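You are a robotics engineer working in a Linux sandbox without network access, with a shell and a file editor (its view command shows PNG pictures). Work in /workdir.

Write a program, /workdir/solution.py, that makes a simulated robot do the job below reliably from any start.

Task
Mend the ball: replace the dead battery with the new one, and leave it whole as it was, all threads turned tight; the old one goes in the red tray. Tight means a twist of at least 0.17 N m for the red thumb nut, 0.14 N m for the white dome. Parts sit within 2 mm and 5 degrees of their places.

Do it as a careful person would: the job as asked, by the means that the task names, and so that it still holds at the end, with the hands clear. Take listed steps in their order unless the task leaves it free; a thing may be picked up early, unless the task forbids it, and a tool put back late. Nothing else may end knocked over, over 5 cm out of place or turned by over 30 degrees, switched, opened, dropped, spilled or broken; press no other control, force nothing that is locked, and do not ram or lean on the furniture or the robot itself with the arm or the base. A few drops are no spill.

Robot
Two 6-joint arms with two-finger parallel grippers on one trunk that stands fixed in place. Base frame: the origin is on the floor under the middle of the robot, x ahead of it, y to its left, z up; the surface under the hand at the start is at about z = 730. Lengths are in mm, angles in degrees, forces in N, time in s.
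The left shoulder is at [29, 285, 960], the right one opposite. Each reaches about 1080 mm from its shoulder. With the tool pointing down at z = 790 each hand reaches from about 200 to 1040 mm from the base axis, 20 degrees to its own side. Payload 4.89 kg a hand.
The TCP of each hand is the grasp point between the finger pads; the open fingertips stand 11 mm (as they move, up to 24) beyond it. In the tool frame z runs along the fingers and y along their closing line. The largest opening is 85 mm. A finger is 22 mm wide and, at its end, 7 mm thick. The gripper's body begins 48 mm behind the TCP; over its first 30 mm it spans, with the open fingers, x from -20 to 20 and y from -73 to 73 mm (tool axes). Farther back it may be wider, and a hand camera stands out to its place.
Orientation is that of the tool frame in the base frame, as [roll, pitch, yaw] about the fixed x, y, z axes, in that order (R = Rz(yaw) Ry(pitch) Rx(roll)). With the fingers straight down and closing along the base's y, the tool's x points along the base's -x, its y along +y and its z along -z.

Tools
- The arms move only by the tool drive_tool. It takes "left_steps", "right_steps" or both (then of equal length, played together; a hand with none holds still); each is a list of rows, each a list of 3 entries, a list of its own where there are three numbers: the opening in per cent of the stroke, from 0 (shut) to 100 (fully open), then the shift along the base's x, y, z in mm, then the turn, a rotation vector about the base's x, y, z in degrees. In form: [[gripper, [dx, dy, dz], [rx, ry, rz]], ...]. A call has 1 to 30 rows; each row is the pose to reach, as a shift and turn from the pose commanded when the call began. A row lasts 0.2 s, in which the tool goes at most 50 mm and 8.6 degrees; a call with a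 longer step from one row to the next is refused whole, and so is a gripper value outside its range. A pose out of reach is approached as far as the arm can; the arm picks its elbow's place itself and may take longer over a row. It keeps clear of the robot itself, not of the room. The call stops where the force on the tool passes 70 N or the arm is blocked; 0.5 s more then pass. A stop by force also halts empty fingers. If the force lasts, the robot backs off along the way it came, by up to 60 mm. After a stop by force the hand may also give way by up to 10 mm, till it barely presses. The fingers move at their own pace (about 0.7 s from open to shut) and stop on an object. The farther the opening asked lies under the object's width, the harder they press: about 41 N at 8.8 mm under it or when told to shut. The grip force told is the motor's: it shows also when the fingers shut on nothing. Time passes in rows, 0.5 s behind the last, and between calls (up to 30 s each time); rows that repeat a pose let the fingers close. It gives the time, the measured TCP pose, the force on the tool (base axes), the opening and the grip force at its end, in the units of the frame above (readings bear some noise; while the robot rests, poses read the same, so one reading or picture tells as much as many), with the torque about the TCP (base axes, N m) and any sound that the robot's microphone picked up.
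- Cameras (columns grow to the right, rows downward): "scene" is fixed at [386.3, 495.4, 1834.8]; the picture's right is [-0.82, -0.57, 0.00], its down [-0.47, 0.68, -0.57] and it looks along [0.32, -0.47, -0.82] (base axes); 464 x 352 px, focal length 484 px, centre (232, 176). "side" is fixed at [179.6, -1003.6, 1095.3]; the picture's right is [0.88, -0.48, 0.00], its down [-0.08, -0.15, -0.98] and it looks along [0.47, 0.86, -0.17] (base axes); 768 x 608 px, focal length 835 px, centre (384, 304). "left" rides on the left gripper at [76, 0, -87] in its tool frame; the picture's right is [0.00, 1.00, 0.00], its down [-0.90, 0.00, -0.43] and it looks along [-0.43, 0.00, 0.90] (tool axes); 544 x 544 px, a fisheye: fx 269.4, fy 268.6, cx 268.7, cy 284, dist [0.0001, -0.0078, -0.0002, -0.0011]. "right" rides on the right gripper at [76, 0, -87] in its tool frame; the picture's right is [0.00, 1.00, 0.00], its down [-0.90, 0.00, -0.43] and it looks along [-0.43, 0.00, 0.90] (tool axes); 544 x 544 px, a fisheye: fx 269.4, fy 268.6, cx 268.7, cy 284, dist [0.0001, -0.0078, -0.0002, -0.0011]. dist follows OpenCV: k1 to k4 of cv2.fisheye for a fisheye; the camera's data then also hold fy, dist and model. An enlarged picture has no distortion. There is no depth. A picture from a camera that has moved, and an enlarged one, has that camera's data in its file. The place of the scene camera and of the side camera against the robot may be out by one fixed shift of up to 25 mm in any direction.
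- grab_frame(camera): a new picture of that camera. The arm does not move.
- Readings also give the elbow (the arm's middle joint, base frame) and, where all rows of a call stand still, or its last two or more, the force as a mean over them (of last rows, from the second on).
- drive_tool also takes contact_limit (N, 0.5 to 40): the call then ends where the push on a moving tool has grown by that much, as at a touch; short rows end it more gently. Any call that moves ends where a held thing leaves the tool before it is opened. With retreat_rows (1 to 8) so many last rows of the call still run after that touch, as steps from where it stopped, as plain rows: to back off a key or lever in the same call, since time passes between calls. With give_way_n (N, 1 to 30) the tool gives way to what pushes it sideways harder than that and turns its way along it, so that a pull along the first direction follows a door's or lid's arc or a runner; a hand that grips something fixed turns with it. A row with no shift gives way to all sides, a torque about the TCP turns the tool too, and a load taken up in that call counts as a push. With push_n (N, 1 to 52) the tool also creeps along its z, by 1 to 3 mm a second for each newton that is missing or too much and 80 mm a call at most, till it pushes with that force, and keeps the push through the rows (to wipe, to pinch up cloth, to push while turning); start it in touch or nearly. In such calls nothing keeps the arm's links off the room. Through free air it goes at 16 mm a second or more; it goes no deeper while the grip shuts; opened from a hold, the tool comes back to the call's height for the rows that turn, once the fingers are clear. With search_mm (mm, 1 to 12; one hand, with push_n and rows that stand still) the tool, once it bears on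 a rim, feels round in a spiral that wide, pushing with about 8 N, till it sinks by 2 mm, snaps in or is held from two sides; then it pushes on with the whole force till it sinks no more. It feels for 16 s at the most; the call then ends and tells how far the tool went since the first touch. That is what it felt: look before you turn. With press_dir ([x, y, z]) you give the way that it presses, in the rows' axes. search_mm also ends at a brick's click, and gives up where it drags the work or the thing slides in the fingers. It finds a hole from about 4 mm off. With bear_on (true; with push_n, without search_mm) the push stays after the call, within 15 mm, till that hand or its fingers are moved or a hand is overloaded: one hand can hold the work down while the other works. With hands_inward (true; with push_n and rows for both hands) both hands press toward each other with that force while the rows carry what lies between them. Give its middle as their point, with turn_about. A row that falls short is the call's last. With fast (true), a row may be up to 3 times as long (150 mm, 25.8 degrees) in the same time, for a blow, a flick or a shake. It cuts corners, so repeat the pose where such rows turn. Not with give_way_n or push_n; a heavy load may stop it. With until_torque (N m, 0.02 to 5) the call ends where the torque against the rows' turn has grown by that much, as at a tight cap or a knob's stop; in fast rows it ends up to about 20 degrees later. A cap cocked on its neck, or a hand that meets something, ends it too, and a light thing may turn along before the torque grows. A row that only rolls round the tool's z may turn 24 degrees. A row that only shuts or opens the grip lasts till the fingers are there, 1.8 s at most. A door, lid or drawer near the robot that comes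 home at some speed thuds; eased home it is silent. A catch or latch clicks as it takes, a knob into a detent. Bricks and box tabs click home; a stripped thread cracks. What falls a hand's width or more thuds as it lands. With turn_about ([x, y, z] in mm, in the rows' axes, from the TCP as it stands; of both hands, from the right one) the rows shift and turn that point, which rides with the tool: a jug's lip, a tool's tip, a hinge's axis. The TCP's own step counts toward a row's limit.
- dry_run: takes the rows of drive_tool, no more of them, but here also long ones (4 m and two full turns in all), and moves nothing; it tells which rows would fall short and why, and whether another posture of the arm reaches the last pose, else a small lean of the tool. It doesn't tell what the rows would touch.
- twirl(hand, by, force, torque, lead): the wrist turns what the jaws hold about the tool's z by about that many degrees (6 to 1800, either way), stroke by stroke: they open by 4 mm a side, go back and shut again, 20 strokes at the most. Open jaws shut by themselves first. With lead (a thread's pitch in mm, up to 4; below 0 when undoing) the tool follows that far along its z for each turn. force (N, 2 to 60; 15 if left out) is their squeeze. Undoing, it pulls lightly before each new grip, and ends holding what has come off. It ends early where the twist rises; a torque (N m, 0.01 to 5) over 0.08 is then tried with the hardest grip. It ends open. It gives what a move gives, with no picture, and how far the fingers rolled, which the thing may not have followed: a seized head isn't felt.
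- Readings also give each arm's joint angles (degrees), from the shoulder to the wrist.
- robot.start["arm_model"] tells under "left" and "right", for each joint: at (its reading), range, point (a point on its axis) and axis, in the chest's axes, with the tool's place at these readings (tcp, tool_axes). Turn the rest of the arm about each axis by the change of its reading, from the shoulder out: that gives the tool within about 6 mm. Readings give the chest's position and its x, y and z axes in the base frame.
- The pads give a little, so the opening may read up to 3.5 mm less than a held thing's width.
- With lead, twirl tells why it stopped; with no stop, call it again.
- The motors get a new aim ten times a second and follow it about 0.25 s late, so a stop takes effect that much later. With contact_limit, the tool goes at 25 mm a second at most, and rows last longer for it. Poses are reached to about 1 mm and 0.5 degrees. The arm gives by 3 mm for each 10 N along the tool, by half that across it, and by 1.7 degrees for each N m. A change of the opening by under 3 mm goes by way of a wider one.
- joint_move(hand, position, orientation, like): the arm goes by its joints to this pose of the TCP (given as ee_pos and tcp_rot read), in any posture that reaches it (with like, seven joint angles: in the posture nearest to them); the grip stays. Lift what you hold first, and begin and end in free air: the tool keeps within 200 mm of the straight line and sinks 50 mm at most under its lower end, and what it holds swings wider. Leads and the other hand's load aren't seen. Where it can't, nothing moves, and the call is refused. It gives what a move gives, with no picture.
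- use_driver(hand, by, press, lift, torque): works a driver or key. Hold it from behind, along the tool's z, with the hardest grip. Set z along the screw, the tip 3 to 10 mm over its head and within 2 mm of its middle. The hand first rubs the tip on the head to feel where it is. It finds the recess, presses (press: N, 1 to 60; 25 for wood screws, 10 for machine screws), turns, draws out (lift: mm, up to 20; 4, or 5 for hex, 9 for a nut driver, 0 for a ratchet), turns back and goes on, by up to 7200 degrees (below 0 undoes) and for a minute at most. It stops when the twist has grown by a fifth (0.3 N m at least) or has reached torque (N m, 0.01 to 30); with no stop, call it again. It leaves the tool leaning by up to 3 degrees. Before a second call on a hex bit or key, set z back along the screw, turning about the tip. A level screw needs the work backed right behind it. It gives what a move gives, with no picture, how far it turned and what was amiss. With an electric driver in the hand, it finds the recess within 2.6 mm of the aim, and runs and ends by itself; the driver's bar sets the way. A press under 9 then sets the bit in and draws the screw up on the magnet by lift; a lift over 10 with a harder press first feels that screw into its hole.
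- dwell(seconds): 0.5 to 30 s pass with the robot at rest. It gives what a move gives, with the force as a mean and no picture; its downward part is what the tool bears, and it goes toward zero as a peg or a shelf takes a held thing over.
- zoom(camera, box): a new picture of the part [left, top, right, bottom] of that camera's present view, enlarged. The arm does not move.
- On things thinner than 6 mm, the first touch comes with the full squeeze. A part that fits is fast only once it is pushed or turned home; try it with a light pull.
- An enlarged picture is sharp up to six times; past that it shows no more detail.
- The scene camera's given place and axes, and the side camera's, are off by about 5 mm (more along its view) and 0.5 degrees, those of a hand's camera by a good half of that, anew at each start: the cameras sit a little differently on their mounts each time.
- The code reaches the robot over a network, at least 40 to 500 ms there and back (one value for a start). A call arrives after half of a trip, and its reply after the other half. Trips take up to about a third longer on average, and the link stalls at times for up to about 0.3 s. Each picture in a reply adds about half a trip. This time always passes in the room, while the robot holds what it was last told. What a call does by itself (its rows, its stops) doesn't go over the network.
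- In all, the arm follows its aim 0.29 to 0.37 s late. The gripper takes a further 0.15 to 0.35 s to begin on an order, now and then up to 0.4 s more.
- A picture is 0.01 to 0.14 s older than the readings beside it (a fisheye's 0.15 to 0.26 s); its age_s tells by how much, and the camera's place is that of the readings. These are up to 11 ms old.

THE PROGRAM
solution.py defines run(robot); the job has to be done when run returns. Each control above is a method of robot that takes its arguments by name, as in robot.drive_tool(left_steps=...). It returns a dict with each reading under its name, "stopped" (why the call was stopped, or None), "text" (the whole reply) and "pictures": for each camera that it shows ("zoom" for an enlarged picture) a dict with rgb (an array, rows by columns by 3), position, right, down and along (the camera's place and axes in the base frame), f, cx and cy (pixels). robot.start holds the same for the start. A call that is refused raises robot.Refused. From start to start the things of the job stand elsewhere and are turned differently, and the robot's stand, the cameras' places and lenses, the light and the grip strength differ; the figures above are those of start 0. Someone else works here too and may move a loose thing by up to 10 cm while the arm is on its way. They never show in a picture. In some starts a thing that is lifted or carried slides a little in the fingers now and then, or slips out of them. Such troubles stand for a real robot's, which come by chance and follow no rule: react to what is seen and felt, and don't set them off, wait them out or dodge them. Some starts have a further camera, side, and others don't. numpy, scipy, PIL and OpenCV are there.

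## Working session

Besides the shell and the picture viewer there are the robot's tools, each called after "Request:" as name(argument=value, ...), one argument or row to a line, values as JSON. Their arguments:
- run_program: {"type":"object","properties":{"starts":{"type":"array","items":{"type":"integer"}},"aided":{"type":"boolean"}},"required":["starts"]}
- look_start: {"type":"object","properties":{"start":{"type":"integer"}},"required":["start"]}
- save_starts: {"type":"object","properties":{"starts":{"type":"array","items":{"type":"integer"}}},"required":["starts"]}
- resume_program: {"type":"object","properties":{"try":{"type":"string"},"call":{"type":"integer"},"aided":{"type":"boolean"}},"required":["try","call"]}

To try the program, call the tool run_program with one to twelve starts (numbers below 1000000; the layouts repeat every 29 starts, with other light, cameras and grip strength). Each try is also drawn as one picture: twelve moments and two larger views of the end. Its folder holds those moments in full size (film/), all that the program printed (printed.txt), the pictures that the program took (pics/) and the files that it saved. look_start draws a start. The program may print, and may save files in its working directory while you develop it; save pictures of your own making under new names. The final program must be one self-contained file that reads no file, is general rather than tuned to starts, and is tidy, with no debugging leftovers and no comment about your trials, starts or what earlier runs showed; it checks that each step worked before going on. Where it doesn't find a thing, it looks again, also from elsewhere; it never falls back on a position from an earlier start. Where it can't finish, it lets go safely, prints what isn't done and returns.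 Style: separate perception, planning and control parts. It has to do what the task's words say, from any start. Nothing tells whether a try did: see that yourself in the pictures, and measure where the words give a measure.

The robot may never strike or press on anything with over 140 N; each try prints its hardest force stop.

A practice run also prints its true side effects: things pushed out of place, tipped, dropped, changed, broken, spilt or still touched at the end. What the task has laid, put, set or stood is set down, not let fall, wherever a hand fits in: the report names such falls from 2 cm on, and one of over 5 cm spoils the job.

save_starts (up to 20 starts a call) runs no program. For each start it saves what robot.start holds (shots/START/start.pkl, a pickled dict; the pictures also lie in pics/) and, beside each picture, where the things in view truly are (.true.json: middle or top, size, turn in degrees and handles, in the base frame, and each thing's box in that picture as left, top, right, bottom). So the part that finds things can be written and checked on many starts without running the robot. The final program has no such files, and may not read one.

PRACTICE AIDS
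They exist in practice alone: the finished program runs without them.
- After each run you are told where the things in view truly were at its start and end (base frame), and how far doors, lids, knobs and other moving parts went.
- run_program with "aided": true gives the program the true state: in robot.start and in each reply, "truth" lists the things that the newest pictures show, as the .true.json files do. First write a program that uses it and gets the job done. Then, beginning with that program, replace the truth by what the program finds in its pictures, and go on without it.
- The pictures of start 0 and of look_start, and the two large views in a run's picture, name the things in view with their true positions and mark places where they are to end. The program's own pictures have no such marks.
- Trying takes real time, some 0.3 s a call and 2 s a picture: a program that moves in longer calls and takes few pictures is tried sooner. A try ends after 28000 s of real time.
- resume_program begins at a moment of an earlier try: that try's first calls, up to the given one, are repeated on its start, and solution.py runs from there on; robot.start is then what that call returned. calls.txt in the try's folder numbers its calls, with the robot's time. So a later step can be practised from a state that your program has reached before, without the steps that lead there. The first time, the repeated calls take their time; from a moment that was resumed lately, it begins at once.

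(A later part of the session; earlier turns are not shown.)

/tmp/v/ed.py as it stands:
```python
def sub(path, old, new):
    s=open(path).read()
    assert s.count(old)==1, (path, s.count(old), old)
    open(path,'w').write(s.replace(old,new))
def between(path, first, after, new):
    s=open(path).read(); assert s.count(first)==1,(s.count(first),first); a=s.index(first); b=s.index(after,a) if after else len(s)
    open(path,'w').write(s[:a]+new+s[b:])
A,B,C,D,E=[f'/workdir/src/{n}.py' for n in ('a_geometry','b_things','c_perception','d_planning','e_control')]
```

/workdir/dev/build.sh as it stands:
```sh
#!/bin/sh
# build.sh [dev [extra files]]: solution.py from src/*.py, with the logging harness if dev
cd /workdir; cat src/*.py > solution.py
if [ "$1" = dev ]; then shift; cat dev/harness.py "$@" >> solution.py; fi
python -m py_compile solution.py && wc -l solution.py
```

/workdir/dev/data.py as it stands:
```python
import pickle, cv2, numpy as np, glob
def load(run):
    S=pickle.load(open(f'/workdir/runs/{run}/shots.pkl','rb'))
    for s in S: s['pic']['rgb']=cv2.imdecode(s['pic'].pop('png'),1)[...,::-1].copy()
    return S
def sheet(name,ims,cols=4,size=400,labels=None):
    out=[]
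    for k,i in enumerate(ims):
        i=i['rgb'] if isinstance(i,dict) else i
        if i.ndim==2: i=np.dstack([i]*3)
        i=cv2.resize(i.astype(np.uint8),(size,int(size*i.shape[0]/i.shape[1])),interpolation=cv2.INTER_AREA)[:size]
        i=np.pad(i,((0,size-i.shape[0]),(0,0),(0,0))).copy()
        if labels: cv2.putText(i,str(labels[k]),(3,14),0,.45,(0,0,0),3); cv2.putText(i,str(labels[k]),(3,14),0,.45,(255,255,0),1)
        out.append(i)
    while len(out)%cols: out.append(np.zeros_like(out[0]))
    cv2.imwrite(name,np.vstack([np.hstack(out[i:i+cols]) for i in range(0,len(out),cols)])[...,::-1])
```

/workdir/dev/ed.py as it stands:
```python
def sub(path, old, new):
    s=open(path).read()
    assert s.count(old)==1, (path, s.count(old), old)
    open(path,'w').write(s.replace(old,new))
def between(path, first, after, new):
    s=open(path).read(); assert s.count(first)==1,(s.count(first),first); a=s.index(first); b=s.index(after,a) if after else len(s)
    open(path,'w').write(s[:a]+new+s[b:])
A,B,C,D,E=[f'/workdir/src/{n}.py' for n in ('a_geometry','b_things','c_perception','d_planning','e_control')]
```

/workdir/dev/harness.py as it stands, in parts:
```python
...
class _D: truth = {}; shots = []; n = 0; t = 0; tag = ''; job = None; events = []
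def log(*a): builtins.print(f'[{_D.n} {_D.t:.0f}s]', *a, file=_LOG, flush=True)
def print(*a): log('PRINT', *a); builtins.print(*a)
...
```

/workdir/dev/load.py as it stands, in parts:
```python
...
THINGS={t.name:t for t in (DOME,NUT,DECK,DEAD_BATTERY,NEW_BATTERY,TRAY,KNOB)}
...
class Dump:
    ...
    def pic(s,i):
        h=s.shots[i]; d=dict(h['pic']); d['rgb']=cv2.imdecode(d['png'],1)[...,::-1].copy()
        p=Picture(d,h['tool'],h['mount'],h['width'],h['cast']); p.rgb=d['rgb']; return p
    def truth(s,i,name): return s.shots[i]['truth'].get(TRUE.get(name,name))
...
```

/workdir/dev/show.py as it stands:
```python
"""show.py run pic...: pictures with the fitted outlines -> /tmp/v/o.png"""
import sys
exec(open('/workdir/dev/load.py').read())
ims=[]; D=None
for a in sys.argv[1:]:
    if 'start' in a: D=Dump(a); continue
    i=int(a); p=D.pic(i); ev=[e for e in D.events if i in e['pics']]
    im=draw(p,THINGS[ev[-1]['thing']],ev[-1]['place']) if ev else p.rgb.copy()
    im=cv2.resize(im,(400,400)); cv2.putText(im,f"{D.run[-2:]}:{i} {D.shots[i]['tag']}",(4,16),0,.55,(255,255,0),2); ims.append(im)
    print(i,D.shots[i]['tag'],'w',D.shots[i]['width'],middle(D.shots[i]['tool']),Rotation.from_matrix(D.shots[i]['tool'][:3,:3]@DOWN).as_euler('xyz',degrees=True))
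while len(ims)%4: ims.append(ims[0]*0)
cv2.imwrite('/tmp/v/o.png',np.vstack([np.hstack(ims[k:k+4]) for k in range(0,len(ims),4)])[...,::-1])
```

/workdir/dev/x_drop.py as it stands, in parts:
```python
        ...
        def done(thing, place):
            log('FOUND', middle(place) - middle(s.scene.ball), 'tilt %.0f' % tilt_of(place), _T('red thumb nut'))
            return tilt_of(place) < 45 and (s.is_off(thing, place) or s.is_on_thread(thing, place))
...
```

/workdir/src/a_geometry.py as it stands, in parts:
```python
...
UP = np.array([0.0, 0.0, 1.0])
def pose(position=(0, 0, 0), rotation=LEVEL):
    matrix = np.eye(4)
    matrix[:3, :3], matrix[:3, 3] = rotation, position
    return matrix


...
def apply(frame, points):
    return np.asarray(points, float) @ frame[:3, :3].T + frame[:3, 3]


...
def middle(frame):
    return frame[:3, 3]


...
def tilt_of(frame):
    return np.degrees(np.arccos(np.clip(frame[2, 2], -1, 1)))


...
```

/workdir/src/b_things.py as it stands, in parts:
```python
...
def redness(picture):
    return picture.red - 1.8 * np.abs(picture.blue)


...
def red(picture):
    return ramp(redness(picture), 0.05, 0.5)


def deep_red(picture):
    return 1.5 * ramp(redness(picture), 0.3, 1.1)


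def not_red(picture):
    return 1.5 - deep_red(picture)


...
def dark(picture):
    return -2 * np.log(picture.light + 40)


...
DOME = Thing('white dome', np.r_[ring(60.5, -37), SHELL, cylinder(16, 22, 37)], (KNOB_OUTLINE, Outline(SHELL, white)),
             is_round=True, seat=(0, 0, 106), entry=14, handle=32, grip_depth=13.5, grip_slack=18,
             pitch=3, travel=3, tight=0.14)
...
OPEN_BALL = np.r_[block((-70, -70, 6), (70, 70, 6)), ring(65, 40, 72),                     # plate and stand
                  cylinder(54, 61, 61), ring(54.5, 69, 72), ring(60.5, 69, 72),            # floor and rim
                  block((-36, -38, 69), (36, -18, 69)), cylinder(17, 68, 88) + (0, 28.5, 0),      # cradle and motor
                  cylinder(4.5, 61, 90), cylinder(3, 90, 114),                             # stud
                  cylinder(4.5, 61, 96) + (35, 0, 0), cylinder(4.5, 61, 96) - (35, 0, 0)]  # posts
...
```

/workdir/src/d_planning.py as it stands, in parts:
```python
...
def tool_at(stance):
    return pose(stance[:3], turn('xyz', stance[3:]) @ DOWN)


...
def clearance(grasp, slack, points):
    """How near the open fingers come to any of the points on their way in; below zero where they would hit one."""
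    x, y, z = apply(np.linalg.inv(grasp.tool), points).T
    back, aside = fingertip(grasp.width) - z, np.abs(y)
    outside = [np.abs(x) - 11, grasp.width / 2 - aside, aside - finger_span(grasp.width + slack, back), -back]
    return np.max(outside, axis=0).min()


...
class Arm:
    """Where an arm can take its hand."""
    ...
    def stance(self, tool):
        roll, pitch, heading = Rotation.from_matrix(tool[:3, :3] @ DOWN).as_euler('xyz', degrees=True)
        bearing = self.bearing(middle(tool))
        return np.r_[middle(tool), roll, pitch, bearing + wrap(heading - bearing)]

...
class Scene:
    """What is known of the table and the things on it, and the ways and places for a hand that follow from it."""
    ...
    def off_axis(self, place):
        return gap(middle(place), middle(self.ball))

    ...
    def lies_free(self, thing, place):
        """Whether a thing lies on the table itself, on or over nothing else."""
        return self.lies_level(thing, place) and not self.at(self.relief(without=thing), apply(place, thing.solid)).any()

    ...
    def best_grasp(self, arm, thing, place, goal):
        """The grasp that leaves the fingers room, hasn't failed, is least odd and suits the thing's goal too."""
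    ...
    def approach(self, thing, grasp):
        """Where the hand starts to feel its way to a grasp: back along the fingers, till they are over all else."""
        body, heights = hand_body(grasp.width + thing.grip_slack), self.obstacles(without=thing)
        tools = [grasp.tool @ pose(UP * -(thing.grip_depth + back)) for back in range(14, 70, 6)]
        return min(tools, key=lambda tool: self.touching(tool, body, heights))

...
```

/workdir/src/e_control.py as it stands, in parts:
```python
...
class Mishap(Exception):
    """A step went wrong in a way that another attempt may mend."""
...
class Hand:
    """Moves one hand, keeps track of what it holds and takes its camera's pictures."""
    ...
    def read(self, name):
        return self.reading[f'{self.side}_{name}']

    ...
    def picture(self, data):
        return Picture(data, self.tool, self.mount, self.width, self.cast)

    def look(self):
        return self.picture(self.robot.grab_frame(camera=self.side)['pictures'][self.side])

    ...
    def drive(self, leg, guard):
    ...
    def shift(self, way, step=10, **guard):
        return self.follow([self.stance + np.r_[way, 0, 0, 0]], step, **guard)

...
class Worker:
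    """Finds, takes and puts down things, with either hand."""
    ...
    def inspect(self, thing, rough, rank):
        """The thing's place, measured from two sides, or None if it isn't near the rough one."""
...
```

View /tmp/v/o.png

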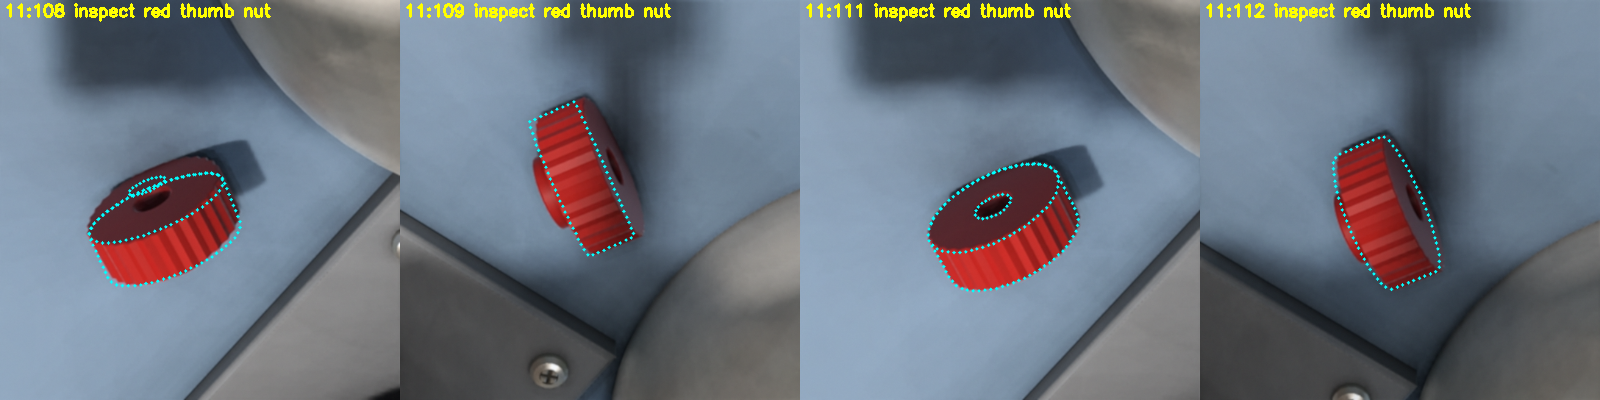

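```bash
cd /workdir; python - <<'E'
exec(open('/workdir/dev/ed.py').read())
sub(B,'''    return picture.red - 1.8 * np.abs(picture.blue)
''','''    return picture.red - 1.8 * np.abs(picture.blue - np.clip(picture.blue, 0, 0.25))
''')
sub(B,'''def not_red(picture):
    return 1.5 - deep_red(picture)
''','''def bore(picture):
    return 0.5 * dark(picture) - deep_red(picture)
''')
s=open(B).read().replace('not_red','bore'); open(B,'w').write(s)
E
time ONLY=red python dev/re2.py 018 021 022 024 2>&1 | tail -40
```

```text
021_start2 [10, 11] red thumb nut q 0.66 (0.87) err [ 2.72 -1.12  2.92] old [-1.35 -0.82  4.6 ] tilt 70/113 yaw 0 there
021_start2 [22, 23] red thumb nut q 0.56 (0.53) err [ 3.51 -0.89 -0.91] old [-0.23 -0.44 -0.15] tilt 69/113 yaw 0 there
021_start2 [33, 34] red thumb nut q 0.58 (0.57) err [ 3.66 -0.99 -0.89] old [ 0.07 -0.38 -0.02] tilt 69/113 yaw 0 there
021_start2 [41, 42] red thumb nut q 0.58 (0.66) err [ 3.67 -0.74 -1.84] old [ 3.39 -0.99 -1.21] tilt 68/113 yaw 0 there
red thumb nut 158 q min 0.56 med 0.98 time 1.1 abs err p95 [0.87 0.64 0.67] old [0.74 0.56 0.68]
red tray 83 q min 0.62 med 0.73 time 0.2 abs err p95 [0.54 0.41 0.69] old [0.43 0.42 1.04]
real	1m36.977s
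user	3m1.530s
sys	0m9.126s
```

```bash
cd /workdir; python dev/show.py 021_start2 10 11 22 23 | cut -c1-90; python - <<'E'
exec(open('/workdir/dev/load.py').read())
D=Dump('021_start2'); im=cv2.imread('/tmp/v/o.png')[...,::-1]
row=[cv2.resize(np.clip(np.dstack([red(p)*255,deep_red(p)*160,0*p.red]),0,255).astype(np.uint8),(400,400)) for p in map(D.pic,(10,11,22,23))]
cv2.imwrite('/tmp/v/o.png',np.vstack([im,np.hstack(row)])[...,::-1])
p=D.pic(22); print(D.shots[22]['cast'])
E
```

```text
10 inspect red thumb nut w 85.2 [774.1 -12.8 922.4] [ 0.9 18.5  6. ]
11 inspect red thumb nut w 85.2 [772.5 -20.7 930.8] [ 0.3 17.4 24.7]
22 inspect red thumb nut w 84.9 [772.5 -13.5 927.3] [ 0.6 18.1  8.6]
23 inspect red thumb nut w 84.9 [780.  -43.1 942.4] [-1.2 15.  91.5]
[ 0.06 -0.07]
```

View /tmp/v/o.png

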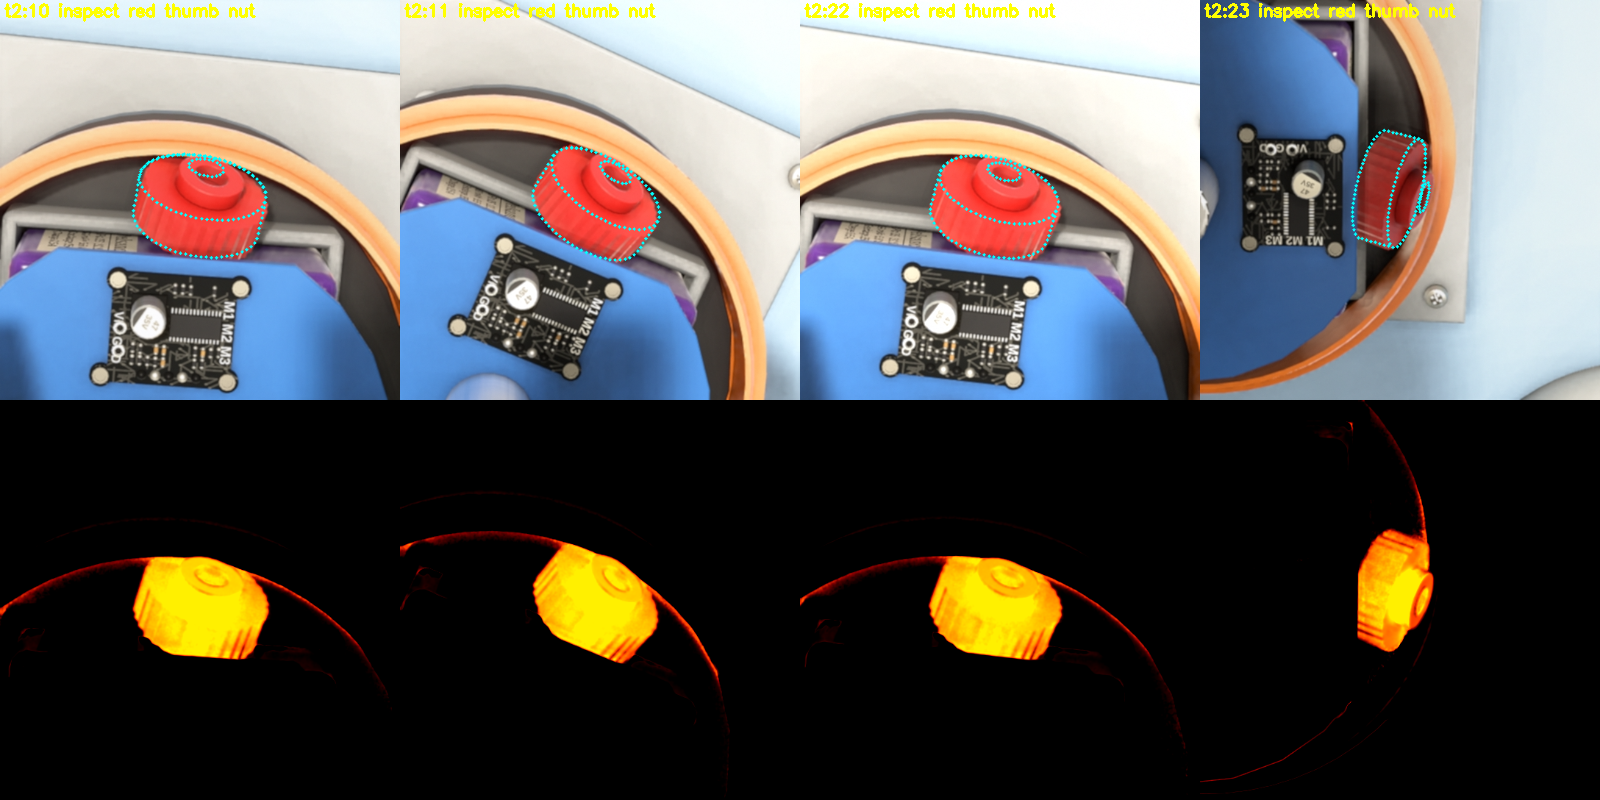

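```bash
cd /workdir; cat > dev/x_inject.py <<'E'

# ---- experiment: let loads fall at random points of their carries
class _I: rng = None; left = 4; p = 0.42; over_ball = True; done = set(); only = None; dome_data = True
_follow0 = Hand.follow
_travel0 = Worker.travel
def _travel1(s, hand, stance, opening=None):
    hand.inject = bool(hand.load)
    try: _travel0(s, hand, stance, opening)
    finally: hand.inject = False
Worker.travel = _travel1
def _follow1(h, stances, step, **guard):
    if _I.rng is None: _I.rng = np.random.default_rng(int(abs(h.robot.start['left_ee_pos'][0] * 1000 + h.robot.start['left_ft_force'][0] * 77 + h.robot.start['right_ft_force'][1] * 700)))
    if h.load and getattr(h, 'inject', False) and _I.left and (not _I.only or h.load in _I.only):
        key = (h.load.name, len(_D.job.to_do) > 5); sc = _D.job.scene
        rows = h.arm.rows([h.stance, *stances], step); rows += rows[-1:] * 3
        off = [sc.off_axis(tool_at(r) @ h.grip) for r in rows]
        ok = [k for k in range(len(rows) - 3) if not _I.over_ball or off[k + 2] < 55]
        if ok and key not in _I.done:
            _I.done.add(key)
            if _I.rng.random() < _I.p:
                k = _I.rng.choice(ok); _I.left -= 1; thing = h.load
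                todo = rows[:k]
                while todo:
                    leg = list(itertools.takewhile(lambda row: np.abs(row - h.stance)[3:].sum() < 150, todo[:30])); todo = todo[len(leg):]; h.drive(leg, {})
                h.load = None; h.opening = h.load_width + 14
                log('INJECT', thing.name, 'at', middle(tool_at(rows[k + 2]) @ h.grip) - middle(sc.ball))
                h.drive(rows[k:k + 4] + rows[k + 3:k + 4] * 3, {})
                if thing is DOME and _I.dome_data:
                    h.inject = False; h.shift(70 * UP); h.look(); old = sc.places[DOME]
                    sc.places[DOME] = pose(_D.truth['white dome']['centre']); _D.job.inspect(DOME, sc.places[DOME], 0); sc.places[DOME] = old
                raise Mishap('dropped ' + thing.name)
    return _follow0(h, stances, step, **guard)
Hand.follow = _follow1
_print1 = print
def print(*a):
    if 'dropped' in str(a[0]): log('PRINT', *a)
    else: _print1(*a)
E
dev/build.sh dev dev/x_inject.py; python - <<'E'
# dry test of the planner on a logged scene
exec(open('/workdir/dev/load.py').read())
import time
st=pickle.load(open('/workdir/shots/0/start.pkl','rb'))
def scene(D,i):
    h=D.shots[i]; sc=Scene(h['ball']); sc.places={THINGS[k]:v for k,v in h['places'].items()}
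    for k,v in D.scene.items(): setattr(sc,k,v)
    return sc,Arm(st,h['side'])
for run in ('024_start0','024_start28','022_start13'):
    D=Dump(run); seen=set()
    for e in D.events:
        if e['kind']!='measure' or e['q']<.55 or e['thing']=='red tray': continue
        key=(e['thing'],*np.round(middle(e['place'])/15))
        if key in seen: continue
        seen.add(key)
        sc,arm=scene(D,e['pics'][-1]); th=THINGS[e['thing']]; sc.places[th]=e['place']; t0=time.time()
        g=sc.best_grasp(arm,th,e['place'],None); cl=np.concatenate([apply(sc.ball,OPEN_BALL)]+[apply(v,k.solid) for k,v in sc.places.items() if k is not th])
        print(run[4:],th.name[-7:],np.round(apply(np.linalg.inv(sc.ball),middle(e['place']))),'tilt %.0f'%tilt_of(e['place']),'odd %.0f w %.0f cl %.1f'%(g.oddness,g.width,clearance(g,th.grip_slack,cl)),np.round(arm.stance(g.tool)[2:]),'back %.0f'%np.linalg.norm(middle(sc.approach(th,g))-middle(g.tool)),'free' if sc.lies_free(th,e['place']) else '','%.1fs'%(time.time()-t0))
E
```

```text
1610 solution.py
start0 battery [-57. 158.  14.] tilt 0 odd 0 w 16 cl 47.1 [772.   0.   0. -37.] back 24 free 0.0s
start0 te dome [ -0.  -0. 106.] tilt 0 odd 0 w 32 cl 15.8 [883.  -0.   0.  14.] back 27  0.1s
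start0 te dome [-138. -134.   37.] tilt 0 odd 0 w 32 cl 66.0 [814.  -0.  -0.   9.] back 27 free 0.1s
start0 umb nut [  0.  -0. 112.] tilt 0 odd 0 w 25 cl 9.4 [862.  -0.  -0.  13.] back 23  0.1s
start0 umb nut [-90.  70.   6.] tilt 0 odd 0 w 25 cl 8.9 [757.  -0.  -0.  -1.] back 24  0.1s
start0 deck [ 0. -0. 99.] tilt 0 odd 0 w 18 cl 5.5 [850.  -0.   0.   2.] back 25  0.0s
start0 deck [-200. -120.    9.] tilt 0 odd 0 w 18 cl 12.6 [759.  -0.  -0.  25.] back 26  0.0s
start0 battery [ -0. -28.  75.] tilt 0 odd 0 w 16 cl -2.4 [833.  -0.  -0.  92.] back 42  0.0s
start0 battery [180.  -6.  19.] tilt 0 odd 0 w 16 cl 13.8 [776.  -0.   0.  90.] back 25  0.0s
start0 battery [  5. -25.  79.] tilt 91 odd 23 w 28 cl 5.2 [830.  -1.  -0. -61.] back 42  0.0s
start28 battery [ 47. 184.  14.] tilt 0 odd 0 w 16 cl 65.3 [772.   0.  -0.  29.] back 24 free 0.0s
start28 te dome [ -0.   0. 106.] tilt 0 odd 0 w 32 cl 15.1 [882.   0.   0. -16.] back 28  0.1s
start28 te dome [-85. 169.  36.] tilt 0 odd 0 w 32 cl 66.2 [813.   0.   0.   3.] back 27 free 0.1s
start28 umb nut [  0.   0. 113.] tilt 0 odd 0 w 25 cl 9.5 [862.  -0.  -0. -13.] back 23  0.1s
start28 umb nut [ 81. 130.   6.] tilt 0 odd 0 w 25 cl 18.4 [756.  -0.  -0.  -8.] back 23 free 0.1s
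start28 deck [ 0. -0. 98.] tilt 0 odd 0 w 18 cl 4.7 [849.   0.   0.   1.] back 25  0.0s
start28 deck [-121.   11.    9.] tilt 0 odd 0 w 18 cl 2.4 [759.   0.  -0.   1.] back 25  0.0s
start28 battery [  0. -28.  75.] tilt 0 odd 0 w 16 cl -3.4 [833.   0.  -0. -88.] back 43  0.0s
start28 battery [155.  -7.  24.] tilt 92 odd 22 w 28 cl 4.4 [774.  -2.   2. -78.] back 25  0.0s
start28 battery [-130.   59.   12.] tilt 109 odd 32 w 63 cl 6.6 [757.  -0.  -1.   7.] back 24  0.0s
start13 battery [-88. 225.  14.] tilt 0 odd 0 w 16 cl 95.2 [772.  -0.   0.  57.] back 24 free 0.0s
start13 te dome [ -0.  -0. 106.] tilt 0 odd 0 w 32 cl 15.5 [883.  -0.   0.  15.] back 28  0.1s
start13 te dome [ -6. 185.  37.] tilt 0 odd 0 w 32 cl 36.9 [813.  -0.  -0.  26.] back 27 free 0.1s
start13 umb nut [ -0.   0. 112.] tilt 0 odd 0 w 25 cl 9.4 [862.  -0.  -0.  15.] back 24  0.1s
start13 umb nut [ -92. -118.    6.] tilt 0 odd 0 w 25 cl 18.9 [756.  -0.  -0.  10.] back 24 free 0.1s
start13 deck [ 0.  1. 99.] tilt 0 odd 0 w 18 cl 5.1 [849.  -0.   0.   2.] back 26  0.0s
start13 deck [-125. -137.    9.] tilt 0 odd 0 w 18 cl 55.3 [759.  -0.  -0.  32.] back 26 free 0.0s
start13 battery [ -1. -28.  76.] tilt 0 odd 0 w 16 cl -2.2 [833.  -0.  -0.  92.] back 43  0.0s
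start13 battery [180.  -6.  19.] tilt 0 odd 0 w 16 cl 14.3 [776.  -0.   0.  90.] back 24  0.0s
start13 battery [ -0. -28.  75.] tilt 0 odd 0 w 16 cl -3.6 [833.   0.  -0.  91.] back 42  0.0s
start13 umb nut [  41. -130.    6.] tilt 0 odd 0 w 25 cl 41.9 [756.   0.  -0.  14.] back 24 free 0.1s
start13 umb nut [  0.   0. 118.] tilt 0 odd 0 w 25 cl 8.0 [868.  -0.  -0.  18.] back 23  0.1s
```

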